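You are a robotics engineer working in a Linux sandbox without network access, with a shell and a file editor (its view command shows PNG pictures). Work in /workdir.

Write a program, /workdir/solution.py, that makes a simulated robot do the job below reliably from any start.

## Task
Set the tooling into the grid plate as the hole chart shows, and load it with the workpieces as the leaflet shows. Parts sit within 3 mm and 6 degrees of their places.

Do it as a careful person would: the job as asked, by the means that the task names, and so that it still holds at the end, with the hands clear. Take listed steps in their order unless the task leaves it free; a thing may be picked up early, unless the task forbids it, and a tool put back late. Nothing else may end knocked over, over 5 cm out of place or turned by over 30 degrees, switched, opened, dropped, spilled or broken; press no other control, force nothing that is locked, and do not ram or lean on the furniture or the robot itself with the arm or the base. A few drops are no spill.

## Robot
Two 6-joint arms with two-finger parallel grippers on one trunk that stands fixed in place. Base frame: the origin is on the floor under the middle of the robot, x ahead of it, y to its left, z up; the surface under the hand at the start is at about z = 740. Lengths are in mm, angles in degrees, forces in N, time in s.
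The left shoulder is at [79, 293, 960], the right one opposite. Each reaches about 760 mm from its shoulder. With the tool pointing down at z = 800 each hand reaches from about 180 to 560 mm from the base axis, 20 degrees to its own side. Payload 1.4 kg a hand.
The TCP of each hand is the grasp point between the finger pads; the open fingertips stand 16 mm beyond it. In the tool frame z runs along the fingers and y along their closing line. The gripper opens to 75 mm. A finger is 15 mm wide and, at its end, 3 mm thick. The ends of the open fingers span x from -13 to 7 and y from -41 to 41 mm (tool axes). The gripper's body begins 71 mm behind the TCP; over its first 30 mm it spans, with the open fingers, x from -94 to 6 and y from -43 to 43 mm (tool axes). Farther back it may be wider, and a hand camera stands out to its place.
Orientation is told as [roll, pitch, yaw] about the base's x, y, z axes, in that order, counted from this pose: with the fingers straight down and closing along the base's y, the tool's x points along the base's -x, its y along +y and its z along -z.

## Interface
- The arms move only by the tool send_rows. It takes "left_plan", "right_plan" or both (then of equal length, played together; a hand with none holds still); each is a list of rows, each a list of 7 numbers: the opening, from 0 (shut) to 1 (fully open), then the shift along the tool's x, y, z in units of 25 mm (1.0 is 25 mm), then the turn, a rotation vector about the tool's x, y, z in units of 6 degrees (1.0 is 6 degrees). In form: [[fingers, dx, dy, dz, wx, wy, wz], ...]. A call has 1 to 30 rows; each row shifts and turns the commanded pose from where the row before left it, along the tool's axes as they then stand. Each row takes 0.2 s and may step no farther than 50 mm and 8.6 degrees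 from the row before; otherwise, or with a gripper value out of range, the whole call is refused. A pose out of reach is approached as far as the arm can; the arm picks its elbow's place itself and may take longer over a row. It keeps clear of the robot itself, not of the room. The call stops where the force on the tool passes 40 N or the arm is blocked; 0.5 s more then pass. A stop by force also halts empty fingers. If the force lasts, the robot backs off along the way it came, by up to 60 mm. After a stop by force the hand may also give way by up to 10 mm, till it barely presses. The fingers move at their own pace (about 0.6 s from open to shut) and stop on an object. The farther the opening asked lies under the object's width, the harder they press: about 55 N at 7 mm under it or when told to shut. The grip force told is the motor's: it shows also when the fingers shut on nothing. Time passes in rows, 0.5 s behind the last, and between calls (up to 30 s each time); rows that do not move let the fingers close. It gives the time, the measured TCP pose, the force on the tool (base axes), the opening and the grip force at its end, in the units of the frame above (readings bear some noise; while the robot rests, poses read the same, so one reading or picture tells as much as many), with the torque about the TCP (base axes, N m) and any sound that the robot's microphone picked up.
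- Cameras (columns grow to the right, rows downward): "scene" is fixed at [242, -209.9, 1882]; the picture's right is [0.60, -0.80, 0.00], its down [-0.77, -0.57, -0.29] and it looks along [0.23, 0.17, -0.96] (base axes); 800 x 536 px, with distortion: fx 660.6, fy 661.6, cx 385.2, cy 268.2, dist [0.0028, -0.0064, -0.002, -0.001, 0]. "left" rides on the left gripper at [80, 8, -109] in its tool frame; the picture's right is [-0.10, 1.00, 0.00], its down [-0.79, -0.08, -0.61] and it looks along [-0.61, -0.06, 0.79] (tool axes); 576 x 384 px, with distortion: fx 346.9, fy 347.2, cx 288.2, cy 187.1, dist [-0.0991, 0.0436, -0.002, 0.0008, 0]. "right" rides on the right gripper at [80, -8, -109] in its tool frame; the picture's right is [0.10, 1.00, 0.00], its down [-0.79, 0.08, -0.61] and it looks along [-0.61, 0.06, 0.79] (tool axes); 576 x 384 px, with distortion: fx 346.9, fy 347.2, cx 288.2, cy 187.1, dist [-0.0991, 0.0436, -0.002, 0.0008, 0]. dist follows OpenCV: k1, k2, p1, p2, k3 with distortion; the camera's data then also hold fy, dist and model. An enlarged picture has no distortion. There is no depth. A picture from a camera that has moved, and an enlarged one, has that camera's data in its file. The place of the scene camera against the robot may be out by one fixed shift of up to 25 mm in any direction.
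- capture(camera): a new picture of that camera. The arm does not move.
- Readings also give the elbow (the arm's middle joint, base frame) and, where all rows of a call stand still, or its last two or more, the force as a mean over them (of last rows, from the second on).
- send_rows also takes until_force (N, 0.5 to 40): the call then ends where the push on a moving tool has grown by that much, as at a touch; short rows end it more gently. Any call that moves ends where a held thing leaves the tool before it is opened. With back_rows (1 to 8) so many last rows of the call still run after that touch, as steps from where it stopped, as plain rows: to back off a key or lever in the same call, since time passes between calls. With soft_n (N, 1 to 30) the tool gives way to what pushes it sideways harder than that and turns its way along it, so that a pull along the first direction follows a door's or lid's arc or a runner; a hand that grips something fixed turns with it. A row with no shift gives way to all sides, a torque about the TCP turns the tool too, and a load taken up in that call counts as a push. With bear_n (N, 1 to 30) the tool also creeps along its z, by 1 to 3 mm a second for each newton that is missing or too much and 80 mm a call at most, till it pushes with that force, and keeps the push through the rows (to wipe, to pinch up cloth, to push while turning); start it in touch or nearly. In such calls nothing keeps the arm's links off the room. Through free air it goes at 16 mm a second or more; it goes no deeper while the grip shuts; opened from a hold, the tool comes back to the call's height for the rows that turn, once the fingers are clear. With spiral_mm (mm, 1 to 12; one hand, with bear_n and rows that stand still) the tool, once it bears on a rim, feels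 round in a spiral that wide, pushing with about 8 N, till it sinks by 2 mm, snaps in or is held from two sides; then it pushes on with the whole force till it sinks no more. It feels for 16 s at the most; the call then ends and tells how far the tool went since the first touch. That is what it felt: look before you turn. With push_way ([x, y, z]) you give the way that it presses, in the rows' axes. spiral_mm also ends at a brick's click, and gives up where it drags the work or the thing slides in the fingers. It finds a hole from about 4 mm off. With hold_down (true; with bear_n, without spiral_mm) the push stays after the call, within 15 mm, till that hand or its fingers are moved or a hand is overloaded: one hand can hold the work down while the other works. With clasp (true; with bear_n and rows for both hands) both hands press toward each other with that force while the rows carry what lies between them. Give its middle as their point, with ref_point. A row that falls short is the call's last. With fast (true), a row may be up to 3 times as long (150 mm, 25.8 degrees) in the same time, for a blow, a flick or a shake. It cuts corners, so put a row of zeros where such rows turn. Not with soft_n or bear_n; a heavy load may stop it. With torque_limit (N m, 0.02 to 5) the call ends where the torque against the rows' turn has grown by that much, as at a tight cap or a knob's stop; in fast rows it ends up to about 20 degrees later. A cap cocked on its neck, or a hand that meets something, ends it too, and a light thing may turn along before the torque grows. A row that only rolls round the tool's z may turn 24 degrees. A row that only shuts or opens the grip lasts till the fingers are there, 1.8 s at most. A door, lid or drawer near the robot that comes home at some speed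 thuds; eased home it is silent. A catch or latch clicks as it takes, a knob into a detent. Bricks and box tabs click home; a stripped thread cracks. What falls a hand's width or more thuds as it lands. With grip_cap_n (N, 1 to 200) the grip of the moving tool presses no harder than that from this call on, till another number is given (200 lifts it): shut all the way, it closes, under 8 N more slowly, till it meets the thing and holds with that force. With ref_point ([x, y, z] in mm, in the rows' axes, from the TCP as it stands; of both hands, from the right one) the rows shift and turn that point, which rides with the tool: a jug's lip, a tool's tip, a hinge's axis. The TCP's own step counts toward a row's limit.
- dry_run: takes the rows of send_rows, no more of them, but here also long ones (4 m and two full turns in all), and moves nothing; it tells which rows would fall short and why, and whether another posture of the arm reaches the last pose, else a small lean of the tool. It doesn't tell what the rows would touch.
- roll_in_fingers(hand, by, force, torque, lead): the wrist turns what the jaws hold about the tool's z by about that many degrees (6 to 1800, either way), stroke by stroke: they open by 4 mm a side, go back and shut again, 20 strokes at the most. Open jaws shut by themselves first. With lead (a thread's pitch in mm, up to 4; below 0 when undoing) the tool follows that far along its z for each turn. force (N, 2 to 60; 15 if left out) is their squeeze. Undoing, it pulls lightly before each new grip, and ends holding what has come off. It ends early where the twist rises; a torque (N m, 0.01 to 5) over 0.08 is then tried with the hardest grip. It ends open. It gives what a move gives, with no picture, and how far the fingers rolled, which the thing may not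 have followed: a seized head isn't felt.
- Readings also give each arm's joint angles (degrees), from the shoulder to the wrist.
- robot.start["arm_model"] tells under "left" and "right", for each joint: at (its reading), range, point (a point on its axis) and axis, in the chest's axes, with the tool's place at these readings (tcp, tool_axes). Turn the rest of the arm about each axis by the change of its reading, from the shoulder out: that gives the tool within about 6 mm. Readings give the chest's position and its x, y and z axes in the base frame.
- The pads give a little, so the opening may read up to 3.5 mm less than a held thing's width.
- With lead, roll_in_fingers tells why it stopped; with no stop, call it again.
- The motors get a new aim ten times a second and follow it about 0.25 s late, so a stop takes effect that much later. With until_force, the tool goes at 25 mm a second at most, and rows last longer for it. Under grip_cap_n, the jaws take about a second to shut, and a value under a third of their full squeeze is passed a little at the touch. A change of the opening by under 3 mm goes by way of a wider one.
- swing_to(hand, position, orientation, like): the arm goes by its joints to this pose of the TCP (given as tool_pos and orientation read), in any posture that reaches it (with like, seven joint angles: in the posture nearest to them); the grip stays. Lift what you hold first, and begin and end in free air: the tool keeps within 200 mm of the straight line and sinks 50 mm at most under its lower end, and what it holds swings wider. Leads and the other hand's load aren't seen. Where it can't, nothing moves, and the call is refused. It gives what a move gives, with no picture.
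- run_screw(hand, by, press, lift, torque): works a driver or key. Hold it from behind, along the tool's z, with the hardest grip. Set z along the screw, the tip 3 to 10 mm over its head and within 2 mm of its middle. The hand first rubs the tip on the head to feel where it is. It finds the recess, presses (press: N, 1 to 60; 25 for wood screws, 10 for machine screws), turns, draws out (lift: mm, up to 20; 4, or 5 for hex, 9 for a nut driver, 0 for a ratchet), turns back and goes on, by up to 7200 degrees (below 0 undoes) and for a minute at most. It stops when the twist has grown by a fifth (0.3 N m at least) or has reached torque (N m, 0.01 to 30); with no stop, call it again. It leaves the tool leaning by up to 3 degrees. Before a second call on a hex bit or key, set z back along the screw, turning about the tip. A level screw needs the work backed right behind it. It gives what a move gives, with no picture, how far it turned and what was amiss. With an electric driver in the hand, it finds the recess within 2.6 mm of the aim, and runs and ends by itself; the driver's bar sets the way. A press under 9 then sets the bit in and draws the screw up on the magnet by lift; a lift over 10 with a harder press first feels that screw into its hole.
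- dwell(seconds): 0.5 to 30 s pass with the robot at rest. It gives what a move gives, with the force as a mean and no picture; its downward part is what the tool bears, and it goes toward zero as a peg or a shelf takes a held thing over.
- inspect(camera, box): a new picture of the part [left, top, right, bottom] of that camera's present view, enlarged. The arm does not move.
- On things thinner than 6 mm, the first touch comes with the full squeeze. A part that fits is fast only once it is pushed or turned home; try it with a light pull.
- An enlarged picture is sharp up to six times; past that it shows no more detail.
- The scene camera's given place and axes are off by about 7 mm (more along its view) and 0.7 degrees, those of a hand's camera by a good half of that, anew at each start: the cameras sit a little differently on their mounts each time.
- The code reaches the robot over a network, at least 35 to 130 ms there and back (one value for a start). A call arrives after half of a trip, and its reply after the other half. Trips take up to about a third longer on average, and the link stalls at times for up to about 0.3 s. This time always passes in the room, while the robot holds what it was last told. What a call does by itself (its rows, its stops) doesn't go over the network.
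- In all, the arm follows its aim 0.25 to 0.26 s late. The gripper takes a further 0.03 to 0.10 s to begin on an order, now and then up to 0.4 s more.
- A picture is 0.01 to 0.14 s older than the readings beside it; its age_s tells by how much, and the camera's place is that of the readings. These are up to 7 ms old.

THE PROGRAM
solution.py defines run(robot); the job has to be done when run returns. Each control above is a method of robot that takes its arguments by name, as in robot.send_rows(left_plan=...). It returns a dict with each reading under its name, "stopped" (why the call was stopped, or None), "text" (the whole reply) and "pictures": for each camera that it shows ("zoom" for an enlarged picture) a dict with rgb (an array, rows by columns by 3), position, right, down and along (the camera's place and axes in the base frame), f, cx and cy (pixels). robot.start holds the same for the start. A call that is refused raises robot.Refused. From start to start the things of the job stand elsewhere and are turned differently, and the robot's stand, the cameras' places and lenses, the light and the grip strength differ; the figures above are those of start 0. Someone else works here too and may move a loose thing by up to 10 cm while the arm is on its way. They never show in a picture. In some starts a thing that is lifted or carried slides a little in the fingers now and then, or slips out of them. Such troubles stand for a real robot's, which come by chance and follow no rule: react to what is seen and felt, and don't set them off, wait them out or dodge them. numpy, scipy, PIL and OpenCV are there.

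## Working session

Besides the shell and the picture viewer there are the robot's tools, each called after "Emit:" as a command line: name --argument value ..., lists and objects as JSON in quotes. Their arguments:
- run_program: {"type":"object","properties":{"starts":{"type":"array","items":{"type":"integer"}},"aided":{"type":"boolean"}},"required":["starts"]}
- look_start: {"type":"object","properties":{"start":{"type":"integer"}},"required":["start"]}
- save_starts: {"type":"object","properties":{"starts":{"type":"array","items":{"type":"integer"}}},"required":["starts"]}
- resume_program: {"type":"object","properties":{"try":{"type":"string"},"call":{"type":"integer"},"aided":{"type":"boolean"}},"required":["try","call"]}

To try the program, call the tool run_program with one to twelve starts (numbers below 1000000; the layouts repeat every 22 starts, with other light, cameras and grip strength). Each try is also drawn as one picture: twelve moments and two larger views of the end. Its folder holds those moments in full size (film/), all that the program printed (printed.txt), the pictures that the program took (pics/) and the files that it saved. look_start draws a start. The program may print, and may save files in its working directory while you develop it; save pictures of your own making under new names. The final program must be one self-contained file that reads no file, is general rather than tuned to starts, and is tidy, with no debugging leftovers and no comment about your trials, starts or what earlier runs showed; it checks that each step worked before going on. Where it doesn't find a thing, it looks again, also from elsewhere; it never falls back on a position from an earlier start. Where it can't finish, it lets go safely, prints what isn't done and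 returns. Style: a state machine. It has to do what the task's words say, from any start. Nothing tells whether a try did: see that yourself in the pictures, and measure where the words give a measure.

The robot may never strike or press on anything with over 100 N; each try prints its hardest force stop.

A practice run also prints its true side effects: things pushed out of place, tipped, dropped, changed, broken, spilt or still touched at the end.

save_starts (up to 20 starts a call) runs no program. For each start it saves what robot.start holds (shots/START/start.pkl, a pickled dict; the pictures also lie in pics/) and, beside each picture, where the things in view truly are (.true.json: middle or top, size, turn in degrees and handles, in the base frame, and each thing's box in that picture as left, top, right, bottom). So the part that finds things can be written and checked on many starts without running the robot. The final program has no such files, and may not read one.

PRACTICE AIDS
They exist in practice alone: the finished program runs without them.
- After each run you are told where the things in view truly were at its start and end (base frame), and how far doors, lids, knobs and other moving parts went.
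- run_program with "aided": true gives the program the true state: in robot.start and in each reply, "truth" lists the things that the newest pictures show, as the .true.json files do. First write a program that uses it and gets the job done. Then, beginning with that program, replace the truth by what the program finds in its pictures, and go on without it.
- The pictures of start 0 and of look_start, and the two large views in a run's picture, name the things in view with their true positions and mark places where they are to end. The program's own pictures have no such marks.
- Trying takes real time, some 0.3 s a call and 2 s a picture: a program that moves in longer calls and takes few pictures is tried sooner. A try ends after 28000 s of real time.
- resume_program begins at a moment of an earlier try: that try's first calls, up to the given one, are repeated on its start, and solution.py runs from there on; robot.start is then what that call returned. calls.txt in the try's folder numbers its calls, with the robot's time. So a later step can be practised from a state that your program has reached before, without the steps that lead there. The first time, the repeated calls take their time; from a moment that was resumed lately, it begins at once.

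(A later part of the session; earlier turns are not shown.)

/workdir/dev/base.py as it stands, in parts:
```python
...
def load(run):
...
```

```bash
cd /workdir && cat dev/lab.py dev/ins.py dev/e10.py dev/e11.py dev/rec.py dev/ld.py dev/p1.py
```

```text
def hole(name): return np.array([(int(name[1])-4)*25.,(4-'ABCDEFGHJ'.index(name[0]))*25.,PLATE_TOP])
def seated(kind,*holes): return pose(p=np.mean([hole(h) for h in holes],0)+(KINDS[kind].shape.middle[2]-PIN)*EZ)
def kind_of(n): return KINDS[{'support stud':'stud','ring mandrel':'mandrel','stepped shaft':'shaft','blank nameplate':'nameplate'}.get(n,n.replace(' bearing',''))]
B=abs(Arm.FRICTION)
class Lab:
    def __init__(s,robot,n=10):
        s.rig=rig=boot(robot,n);s.arms=list(rig.arms.values());F=rig.F;fy=heading(F[:3,0])
        s.fixed=[(PLATE,pose(p=PLATE.middle)),(TOOL_TRAY,pose(p=TOOL_TRAY.middle+272*EY)),(WORK_TRAY,pose(p=WORK_TRAY.middle-272*EY)),(PLATFORM,F@pose(p=[30,0,863]))]+[(CARD,pose(p=CARD.middle+[150,y,0])) for y in(-230,230)]
        s.parts=[]
        for t in REC.truth:
            k=kind_of(t['name']);R=rz(fy+t['yaw']+(90 if k.name!='shaft' else 0))@k.rests[0]
            s.parts.append(dict(k=k,T=pose(R,apply(F,t['centre'])),ok=t.get('tilt',0)<2 or k.name=='shaft',done=False))
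    def bodies(s,p=None): return s.fixed+[(o['k'].shape,o['T']) for o in s.parts if o is not p]
    def go(s,a,q,p=None,load=None):
        w=route(a,q,s.bodies(p),load)
        if w is None: print('no route');w=[a.commanded-[0,15,0,0,0,0],q-[0,15,0,0,0,0],q]
        a.move(*w)
    def park(s,o):
        if abs(o.commanded-o.parked).max()>3: s.go(o,o.parked)
    def measure(s,p):
        a=min(s.arms,key=lambda a:norm(p['T'][:2,3]-a.model.base[:2,3]));s.park(s.rig.other(a))
        X=p['T'][:3,3];az0=heading(X-a.model.base[:3,3]);V=[];a.grip=75
        for az,el in ((az0+np.array([30,15,45,0]),[35,45,55,65]),(az0-np.array([40,25,55,10]),[50,45,40,60,35,70])):
            q=best_look(a,X,az,el,[180,210,240,280],li=(8,0))
            if q is None: continue
            s.go(a,q);v=s.rig.look(a.side,X,p['k'].shape.radius+18);v.doubt=.7;REC.note(view=v.T,tag='part',X=X,k=p['k'].name);V.append(v)
        G=range(-15,16,6)
        f=max((Fit(p['k'].shape,shifted(p['T'],[x,y,0]),spread_of(8,8,1,.3,.3,5),V,s.bodies(p)[6:],reaches=(8,4,2,1)) for x in G for y in G),key=lambda f:f.support)
        print(' measured',p['k'].name,f.T[:3,3],f.T[:3,3]-X,'%.2f'%f.support);p['T']=f.T;return f.support>.5
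    def settle(s,a,T,pt,tol,n,bias,axis=None):
        q=a.model.angles(T)
        for it in range(n):
            a.play(a.steps([q+bias])+[q+bias+Arm.FRICTION*(-1)**k*A for k,A in enumerate(np.linspace(1.6,.6,8))]+[q+bias])
            E=apply(a.tool,pt)-apply(T,pt);bias+=(.8 if it==0 else .4)*(q-a.q-a.slack)
            if (norm(E[:2]) if axis is None else max(abs(E@axis),norm(E[:2])/4))<tol and abs(E[2])<4: break
        return it,E
    def shift(s,a,d,n=None,R=np.eye(3),pt=(0,0,0)):
        T=a.tool;n=n or int(norm(d)/3)+1;c=apply(T,pt);w=turn_vector(R)
        path=a.model.angles(np.array([pose(turn(w*u),c+np.array(d)*u)@shifted(T,-c) for u in np.linspace(0,1,n+1)]));P=list(a.commanded+path[1:]-path[0]);a.play(P+P[-1:])
    def fetch(s,name,G):
        k=KINDS[name]
        def plan(p): return cheapest_legs([Station(k,p['T'],s.arms),Station(k,shifted(G,3*EZ),s.arms)],s.bodies(p))
        C=[(L[0][3].total,i) for i,p in enumerate(s.parts) if p['k'] is k and p['ok'] and not p['done'] and (L:=plan(p))]
        for _,i in sorted(C):
            p=s.parts[i];p['done']=True
            if not s.measure(p) or not (L:=plan(p)): continue
            a,g,s0,s1=L[0];T0,T1=s0.tool(a,g),s1.tool(a,g);w=k.widths[g];s.park(s.rig.other(a))
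            print(' ',a.side,'tilt',angle_between(T0[:3,2],-EZ).round(),'q',a.model.angles(T1).round(),'cost %.1f'%s1.total,k.costs[g])
            a.grip=float(open_for(w));s.go(a,a.model.angles(shifted(T0,upward(T0)*HOVER)));a.anchor()
            pt=np.array([0,0,9.]);s.settle(a,shifted(T0,upward(T0)*25),pt,1,3,np.zeros(6))
            for _ in range(5):
                E=apply(a.tool,pt)-apply(T0,pt)
                if E[2]<1: break
                s.shift(a,-E*[.5,.5,1]+EZ*(3 if E[2]>10 else 0))
            H=inverse(a.tool)@p['T'];a.set_grip(0);print('  at',apply(a.tool,pt)-apply(T0,pt),'opening',a.opening,w)
            a.move(a.model.angles(shifted(T0,EZ*HOVER)),speed=8)
            if a.opening<w-4: continue
            Hn=k.nearest_twin(inverse(k.grasps[g]),H);Hn[[0,2],3]=H[[0,2],3]
            s.go(a,a.model.angles(shifted(T1,EZ*HOVER)),p,(k.shape,Hn));a.anchor();a.move(a.model.angles(shifted(T1,EZ*20)),speed=8)
            s.a,s.p,s.k,s.w,s.H,s.T1,s.G=a,p,k,w,Hn,T1,G;s.inhand();return True
    def inhand(s):
        a,k,H=s.a,s.k,s.H
        v=s.rig.look(a.side,(a.tool@H)[:3,3]-8*EZ,k.shape.radius+14);v.doubt=.05;v.own_hand=fingers_at(a.tool,a.opening+.6);REC.note(view=v.T,tag='held',T=a.tool@H,k=k.name,tool=a.tool,op=a.opening)
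        R6=np.kron(np.eye(2),a.tool[:3,:3]);f=Fit(k.shape,a.tool@H,R6@spread_of(2,1,2,.5,3,.5)@R6.T,[v],reaches=(4,2,1))
        s.H=inverse(a.tool)@f.T;print('  in hand',difference(s.H,H),'%.2f'%f.support,a.opening)
        Gt=k.nearest_twin(s.G,s.T1@s.H);s.T=Gt@inverse(s.H);s.pt=apply(inverse(s.T),Gt[:3,3]-EZ*(k.shape.half[2] if k.name!='shaft' else 0))
    def err(s): return apply(s.a.tool,s.pt)-apply(s.T,s.pt)
    def observer(s,X):
        a=s.a;o=s.rig.other(a);o.grip=75
        az,el,di,li,ro=grid(np.arange(-130,131,10),[12,20,30,40],[200,260,330,400],[12,0],[0,-30,30])
        T=looking_at(o,X,az,el,di,li,ro);q=o.model.angles(T);ok=np.flatnonzero((joint_room(q)>2)&(q[:,2]>-58))
        ok=ok[clearance(o,q[ok],75,s.bodies(s.p),other=a)>20]
        own=heading(X-s.rig.camera_pose(a.side)[:3,3]);cost=di/200+el/40-2*abs(np.sin(np.radians(az-own)))
        for i in ok[np.argsort(cost[ok])]:
            if not hidden_by(fingers_at(shifted(s.T,10*EZ),s.w)+s.bodies(s.p),X+circle(5,3),(T[i]@o.model.mount)[:3,3]).any() and route(o,q[i],s.bodies(s.p)):
                s.go(o,q[i],s.p);o.move(q[i],q[i],q[i]);print('  observer',az[i]-own,el[i],di[i]);return o
    def snap(s,X,tag,**kw):
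        for c in s.arms:
            v=s.rig.look(c.side,X+8*EZ,22);REC.note(view=v.T,tag=tag,T=s.a.tool@s.H,k=s.k.name,tool=s.a.tool,op=s.a.opening,E=s.err(),own=c is s.a,**kw)
KJ=np.radians([80,75,80,12,10,10])
class Ins:
    def __init__(s,L,X): s.L=L;s.a=L.a;s.X=X;s.M=np.eye(4)
    def axes(s):
        n=s.a.model.base[:3,:3]@chain(s.a.q)[2][1];n=unit(n*[1,1,0]);return np.array([np.cross(n,EZ),n,EZ])
    def loc(s): return s.axes()@(apply(s.M@s.a.tool,s.L.pt)-s.X)
    def tilt(s): return s.axes()@(s.M@s.a.tool@s.L.H)[:3,2]*57.3
    def sight(s):
        a,L=s.a,s.L;v=L.rig.look(a.side,s.X,38);v.doubt=.01;T0=pose(p=PLATE.middle)
        f=Fit(PLATE,T0,spread_of(1,1,1,.15,.15,.15),[v],fingers_at(a.tool,a.opening+.6)+[(L.k.shape,a.tool@L.H)],reaches=(4,2,1));s.M=T0@inverse(f.T)
        return s.loc()
    def align(s,lat,tol=.3):
        a=s.a;last=0;log=[]
        for it in range(8):
            e=lat-s.sight()[1];log.append(e)
            if abs(e)<tol: break
            d=np.degrees(e/norm(a.reading[:2,3]));c=a.commanded
            c[0]=c[0]+.8*d if np.sign(d)==last else a.q[0]+np.sign(d)*.3+d
            last=np.sign(d);a.play([(a.commanded+c)/2,c])
        return np.array(log)
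    def glide(s,T0,moves,forces,ff=.8,extra=0):
        """moves: rows of u,z,tilt from T0; forces: rows of u,z"""
        a=s.a;u,n,_=s.axes();c=apply(T0,s.L.pt);moves=np.array(moves,float)
        Q=a.model.angles(np.array([pose(turn(n*t),c+u*du+EZ*dz)@shifted(T0,-c) for du,dz,t in moves]))-a.slack
        J=np.degrees(jacobian(a.q,apply(a.reading,s.L.pt))[:3])/1000;F=np.array(forces,float)@np.array([u,EZ])@a.model.base[:3,:3]
        fr=np.clip((Q[-1]-Q[0])/.2,-1,1)*B*[0,1,1,1,0,0]*ff
        P=Q+F@J/KJ+fr+extra;a.play(a.steps([P[0]])[:-1]+list(P))
def run(robot):
    L=Lab(robot);rng=np.random.default_rng(int(abs(robot.start['left_tool_pos'][0])*10));hn=rng.choice(['E3','D5','F6']);X=hole(hn)
    if not L.fetch('stud',seated('stud',hn)): return
    a=L.a;I=Ins(L,X);ls=np.linspace
    for rep in range(4):
     for tilt,N in itertools.product((0,6,12),(2,5)):
      try:
        u,n,_=I.axes();lat=rng.uniform(-1.2,1.2);c=apply(L.T,L.pt);T=pose(turn(-n*tilt),X+u*5+6*EZ)@shifted(L.T,-c)
        a.move(a.model.angles(shifted(T,12*EZ)),speed=10);a.anchor();L.settle(a,T,L.pt,9,1,np.zeros(6));al=I.align(lat);out=[I.loc()]
        I.glide(a.tool,ls([0,0,0],[5-out[0][0],-out[0][2],0],4),ls([0,0],[0,-1],4));out.append(I.sight());T0=a.tool;d=out[-1]
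        I.glide(T0,ls([0,-d[2],0],[-d[0]-3,-d[2],0],10),ls([0,-N],[-.5*N,-N],10));out.append(I.sight());F=I.axes()@a.force;T0=a.tool;d=out[-1];t=I.tilt()[0]
        if norm(d[:2])<1.5:
            I.glide(T0,ls([0,0,0],[0,-3,-t],10),ls([-2,-4],[0,-5],10),extra=Arm.FRICTION*(-1)**np.arange(10)[:,None]);out.append(I.loc());T0=a.tool;t2=I.tilt()[0]
            I.glide(T0,ls([0,0,-t2],[0,-10-out[-1][2],-t2],8),ls([0,-5],[0,-5],8),extra=Arm.FRICTION*(-1)**np.arange(8)[:,None]);out.append(I.loc())
        REC.note(tag='try',tilt=tilt,N=N,lat=lat,al=al,out=np.array(out),F=F,t=t,q=a.q,end=I.tilt())
        I.glide(a.tool,ls([0,0,0],[0,18-out[-1][2],0],8),np.zeros((8,2)))
      except Stopped as e: print('STOP',e);a.move(a.commanded-[0,5,0,0,0,0])
     L.inhand()
def run(robot):
    c=Cell(Rec(robot))
    for a in c.arms: a.move(a.parked)
    print(c.find_plate(),[c.calibrate(a) for a in c.arms],REC.t,time.process_time())
    REC.note(tag='models',m={a.side:dict(a.model.__dict__) for a in c.arms})
    REC.tag='survey';V=c.survey(c.table_points(30));print(len(V),REC.t,time.process_time())
import pickle,time,traceback
np.set_printoptions(precision=2,suppress=True,linewidth=200)
class Rec:
    def __init__(s,robot):
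        global REC;REC=s;s.tag=''
        s.r=robot;s.start=robot.start;s.Refused=robot.Refused;s.f=open('log.pkl','wb');s.n=0;s.truth=robot.start.get('truth');s.t=0;s.put('start',{},robot.start)
    def put(s,name,kw,r,dt=0):
        s.truth=r.get('truth',s.truth);s.t=r.get('time_s',s.t);s.last=r
        r=dict(r);r['pictures']={c:{k:v for k,v in p.items() if k!='rgb'} for c,p in r.get('pictures',{}).items()}
        pickle.dump((s.n,name,kw,r,dt),s.f);s.f.flush();s.n+=1
    def note(s,**kw):
        pickle.dump((s.n-1,'note',kw,{},0),s.f);s.f.flush()
    def __getattr__(s,name):
        def f(**kw):
            t=time.time();r=getattr(s.r,name)(**kw);s.put(name,kw,r,time.time()-t);return r
        return f
import sys;sys.path.insert(0,'/workdir/dev');sys.path.insert(0,'/workdir/src')
import base,pickle
from c_view import *
def views(run,tags=None):
    L=base.load(run);out=[];last=None
    for e in L:
        if e[1]=='inspect': last=e
        if e[1]=='note' and 'view' in e[2] and (tags is None or e[2].get('tag') in tags):
            v=View(base.pic(run,last),last[2]['camera'],shifted(e[2]['view'],(PLATE_TOP-15)*EZ*('009_' in run)));v.note=e[2];v.n=last[0];out.append(v)
    return out
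def mont(ims,cols,size=None,out='/tmp/m.png',labels=None):
    size=size or ims[0].shape[1::-1]
    ims=[cv2.resize(np.ascontiguousarray(i),size,interpolation=cv2.INTER_AREA) for i in ims]
    for k,i in enumerate(ims): cv2.putText(i,str(labels[k] if labels else k),(2,14),0,.5,(255,255,0),1)
    while len(ims)%cols: ims.append(0*ims[0])
    cv2.imwrite(out,np.vstack([np.hstack(ims[i:i+cols]) for i in range(0,len(ims),cols)])[...,::-1])
def rect(v,o,u,w,ur,wr,sc,tick=5,gam=.7):
    a=np.arange(ur[0],ur[1],1/sc);z=np.arange(wr[1],wr[0],-1/sc)
    P=np.array(o,float)+a[None,:,None]*u+z[:,None,None]*w
    px=v.project(P).astype(np.float32)
    im=cv2.remap(v.rgb,px[...,0],px[...,1],cv2.INTER_CUBIC)
    im=(255*(im/255.)**gam).astype(np.uint8);s=max(1,tick//5)
    for k in range(wr[0]//s*s,wr[1],s):
        y=int(round((wr[1]-k)*sc));cv2.line(im,(0,y),(12 if k%tick==0 else 5,y),(255,0,0),1)
        if k%tick==0: cv2.putText(im,str(k),(14,y+4),0,.4,(255,0,0),1)
    for k in range(ur[0]//s*s,ur[1],s):
        x=int(round((k-ur[0])*sc));cv2.line(im,(x,0),(x,12 if k%tick==0 else 5),(255,0,0),1)
        if k%tick==0: cv2.putText(im,str(k),(x-8,24),0,.4,(255,0,0),1)
    return im
from d_fit import *
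np.set_printoptions(precision=2,suppress=True,linewidth=200)
def shape_of(name):
    w=name.split()
    return {'vee':VEE,'support':STUD,'ring':MANDREL,'knob':NEST,'stepped':SHAFT,'blank':NAMEPLATE}.get(w[0]) or (RINGS if 'ring' in name else KNOBS)[w[0]]
def overlay(v,bodies,sc=1,gam=.7,shift=(0,0),im=None,col=(255,0,255),others=(),flip=True):
    if im is None: im=cv2.resize((255*(v.rgb/255.)**gam).astype(np.uint8),None,fx=sc,fy=sc,interpolation=cv2.INTER_CUBIC)
    for s,T in bodies:
        p,o,b=s.outline(apply(inverse(T),v.eye),1000);P=apply(T,p);h=hidden_by(list(others),P,v.eye)|(v.depth(P)<5)
        for (x,y),bb in zip((v.project(P[~h])+shift+.5)*sc-.5,b[~h]):
            if abs(x)<1e4 and abs(y)<1e4: cv2.circle(im,(int(x*8),int(y*8)),8,col if bb else (255,255,0),-1,cv2.LINE_AA,3)
    return im[::-1,::-1].copy() if flip and v.camera!='scene' else im
def show(f,sc=1):
    return [overlay(e.view,[(f.shape,f.T)],sc,shift=f.shifts[e.view]/e.grain) for e in f.edges]
def views(run,tags=None):
    L=base.load(run);out=[];last=None
    for e in L:
        if e[1]=='inspect': last=e
        if e[1]=='note' and 'view' in e[2] and (tags is None or e[2].get('tag') in tags):
            v=View(base.pic(run,last),last[2]['camera'],e[2]['view']);v.note=n=e[2];v.n=last[0];out.append(v)
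            if n.get('tool') is not None: v.own_hand=fingers_at(n['tool'],n['op']+.6)
    return out
import builtins
class _R:
    tag='';t=0;n=0
    def note(s,**k): pass
builtins.REC=_R()
def cell_of(run,cls=None):
    import h_cell
    L=base.load(run);st=dict(L[0][3])
    class Rb: start=st;Refused=KeyError
    c=(cls or h_cell.Cell)(Rb);m=next(e[2]['m'] for e in L if e[1]=='note' and e[2].get('tag')=='models')
    for a in c.arms: a.model.__dict__.update(m[a.side]);a.q=a.parked.copy();a.aim=a.reading=forward(a.q)
    S=h_cell.standing
    c.fixtures={"plate":S(PLATE),"tool tray":S(TOOL_TRAY,0,272),"work tray":S(WORK_TRAY,0,-272),"chart":S(CARD,115,230),"leaflet":S(CARD,115,-230)}
    C=views(run,('',))
    for cam in('left','right'): c.greys[cam]=np.median([plate_colour(v) for v in C if v.camera==cam][4:],0)
    c.truth=st.get('truth');c.log=L;return c
LUT=np.array([[255,0,0],[255,128,0],[200,200,0],[0,0,255],[0,255,0],[0,0,0],[255,255,255],[90,130,100],[150,150,170],[110,60,110]],np.uint8)
import sys,glob,time,pickle;sys.path.insert(0,'/workdir/dev')
from ld import *
from j_job import *
lim=float(sys.argv[1])
for st in sys.argv[2:]:
    run=glob.glob('runs/01[5-7]_start'+st)[0];c=cell_of(run);fx,P=pickle.load(open('/tmp/found%s.pkl'%st,'rb'))
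    c.fixtures={n:(c.fixtures[n][0],T) for n,T in fx.items()};c.mat=slab(680,1240,0,0,at=(-40,0));steps=leaflet();want=[p.kind for s in steps for p in s];t=time.time();out=[];summ=''
    for n,T in P:
        if KINDS[n] in want:
            want.remove(KINDS[n]);k=KINDS[n]
            if T[2,2]<-.5: T=T@pose(rx(180))
            c.parts.append(Part(k,shifted(T,EZ*max(0,-apply(T,k.shape.corners)[:,2].min()))))
    for s in steps:
        for pl in s:
            C=[p for p in c.parts if p.kind is pl.kind and not p.failures]
            if not C: summ+=' ?';continue
            for th in (0,1,2):
                R=[(L[0],i,L[1]) for i,p in enumerate(C) if (L:=plan(c,p,pl.T,th))[1]]
                if R and min(R)[0]<8+8*th: break
            if not R: p=C[0];out+=['  FAIL %s %s tilt %d r %s'%(p.kind.name,p.T[:3,3].round(),angle_between(p.T[:3,2],EZ),[round(norm(p.T[:2,3]-a.model.base[:2,3])) for a in c.arms])];summ+=' X'
            else:
                cost,i,L=min(R);p=C[i];summ+=' %s%d'%(''.join(l[0].side[0] for l in L)+'*'*int(L[0][2].choice(*L[0][:2])[1]>p.kind.widths[L[0][1]]+11.5),cost)
                Q=[[a.model.angles(s_.choice(a,g)[0]) for s_ in (s0,s1)] for a,g,s0,s1 in L]
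                if np.min(np.array(Q)[...,2])<lim: out+=['  %s %s cost %.1f q3 %s'%(p.kind.name,p.T[:3,3].round(),cost,np.array(Q)[...,2].round().ravel())]
            p.T=pl.T;p.failures=1
    print(st,'%3.0fs'%(time.time()-t),summ);print(*out,sep='\n',end='\n'*bool(out),flush=True)
```

```bash
cd /workdir && ls runs | tail -30 | tr '\n' ' ' && cat dev/base.py | sed -n 1,200p | grep -n "def load" -A22 && python - <<'E'
import json
t=json.load(open('shots/0/pics/000_scene.true.json'))
print(type(t)); 
for x in (t if isinstance(t,list) else t.get('things',[])): print(str(x)[:260])
E
df -h . | tail -1
```

```text
012_start10 012_start12 013_start10 013_start12 013_start2 014_start10 014_start12 014_start2 015_start44 016_start45 016_start47 016_start48 016_start50 016_start51 016_start52 016_start55 016_start57 016_start61 016_start62 016_start63 016_start65 017_start46 017_start49 017_start53 017_start54 017_start56 017_start58 017_start59 017_start60 017_start64 59:def load(run):
60-    L=[];f=open(run+'/log.pkl','rb')
61-    while 1:
62-        try:L.append(pickle.load(f))
63-        except Exception:break
64-    import glob,os
65-    fs=sorted((f for f in glob.glob(run+'/pics/*.png') if not os.path.basename(f).startswith('000_')),key=lambda f:int(os.path.basename(f).split('_')[0]))
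66-    ps=[p for e in L[1:] for p in e[3].get('pictures',{}).values()]
67-    if len(fs)!=len(ps): print('pics',len(fs),len(ps))
68-    for p,f in zip(ps,fs): p['file']=f
69-    return L
70-def pic(run,e,c=None):
71-    n,name,kw,r,_=e
72-    c=c or list(r['pictures'])[0];p=dict(r['pictures'][c]);p['rgb']=cv2.imread(p['file'])[...,::-1].copy();return p
73-class Arm:
74-    def __init__(s,rb,h): s.rb=rb;s.h=h;s.r=rb.start;s.cmd=rdpose(s.r,h);s.g=1.
75-    @property
76-    def T(s): return rdpose(s.r,s.h)
77-    def go(s,T,step=30,turn=7,hold=0,g=None,frm=None,**kw):
78-        if g is not None: s.g=g
79-        A=s.cmd if frm is None else frm
80-        w=rvec(A[:3,:3].T@T[:3,:3]);d=T[:3,3]-A[:3,3]
81-        n=max(1,int(np.ceil(max(np.linalg.norm(d)/step,np.degrees(np.linalg.norm(w))/turn))))
<class 'dict'>
{'name': 'vee block', 'centre': [453.0, 326.0, 758.0], 'size': [20.0, 66.0, 36.0], 'yaw': 84.0, 'tilt': 0, 'foot_top_z': [740.0, 776.0]}
{'name': 'vee block', 'centre': [660.0, 42.0, 758.0], 'size': [20.0, 66.0, 36.0], 'yaw': 180.0, 'tilt': 0, 'foot_top_z': [740.0, 776.0], 'box': [397, 171, 433, 205]}
{'name': 'stepped shaft', 'centre': [639.0, -526.0, 752.0], 'size': [120.0, 24.0, 24.0], 'yaw': -106.0, 'tilt': 0, 'foot_top_z': [740.0, 764.0], 'box': [651, 356, 708, 420]}
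{'name': 'support stud', 'centre': [246.0, 147.0, 756.0], 'size': [13.0, 13.0, 33.0], 'yaw': 112.0, 'tilt': 0, 'foot_top_z': [740.0, 773.0], 'box': [218, 328, 227, 337]}
{'name': 'support stud', 'centre': [307.0, 80.0, 756.0], 'size': [13.0, 13.0, 33.0], 'yaw': 170.0, 'tilt': 0, 'foot_top_z': [740.0, 773.0], 'box': [271, 324, 280, 333]}
{'name': 'support stud', 'centre': [518.0, 286.0, 746.0], 'size': [13.0, 13.0, 33.0], 'yaw': 179.0, 'tilt': 90, 'foot_top_z': [739.0, 754.0], 'box': [260, 168, 271, 179]}
{'name': 'support stud', 'centre': [293.0, 210.0, 756.0], 'size': [13.0, 13.0, 33.0], 'yaw': 112.0, 'tilt': 0, 'foot_top_z': [740.0, 773.0], 'box': [208, 285, 218, 295]}
{'name': 'blank nameplate', 'centre': [522.0, -437.0, 761.0], 'size': [90.0, 40.0, 3.0], 'yaw': -90.0, 'tilt': 0, 'foot_top_z': [760.0, 763.0], 'box': [570, 385, 628, 437]}
{'name': 'ring mandrel', 'centre': [550.0, 10.0, 757.0], 'size': [30.0, 30.0, 34.0], 'yaw': -127.0, 'tilt': 0, 'foot_top_z': [740.0, 774.0], 'box': [384, 235, 401, 254]}
{'name': 'brass bearing ring', 'centre': [378.0, -422.0, 747.0], 'size': [36.0, 36.0, 14.0], 'yaw': 98.0, 'tilt': 0, 'foot_top_z': [740.0, 754.0], 'box': [530, 467, 554, 490]}
{'name': 'ring mandrel', 'centre': [645.0, -51.0, 757.0], 'size': [30.0, 30.0, 34.0], 'yaw': 75.0, 'tilt': 0, 'foot_top_z': [740.0, 774.0], 'box': [443, 215, 460, 233]}
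{'name': 'black bearing ring', 'centre': [551.0, -545.0, 747.0], 'size': [36.0, 36.0, 14.0], 'yaw': 180.0, 'tilt': 0, 'foot_top_z': [740.0, 754.0], 'box': [649, 426, 674, 449]}
{'name': 'knob nest', 'centre': [395.0, 11.0, 752.0], 'size': [110.0, 38.0, 24.0], 'yaw': 6.0, 'tilt': 32, 'foot_top_z': [732.0, 773.0], 'box': [314, 281, 366, 346]}
{'name': 'green knob', 'centre': [469.0, -429.0, 762.0], 'size': [24.0, 24.0, 20.0], 'yaw': -118.0, 'tilt': 0, 'foot_top_z': [752.0, 772.0], 'box': [569, 427, 587, 442]}
{'name': 'blue knob', 'centre': [392.0, -291.0, 752.0], 'size': [24.0, 24.0, 20.0], 'yaw': -87.0, 'tilt': 90, 'foot_top_z': [738.0, 766.0], 'box': [472, 412, 489, 430]}
{'name': 'orange knob', 'centre': [399.0, -65.0, 750.0], 'size': [24.0, 24.0, 20.0], 'yaw': -79.0, 'tilt': 0, 'foot_top_z': [740.0, 760.0], 'box': [368, 329, 382, 345]}
/dev/vda        252G  2.8G   79G   4% /
```

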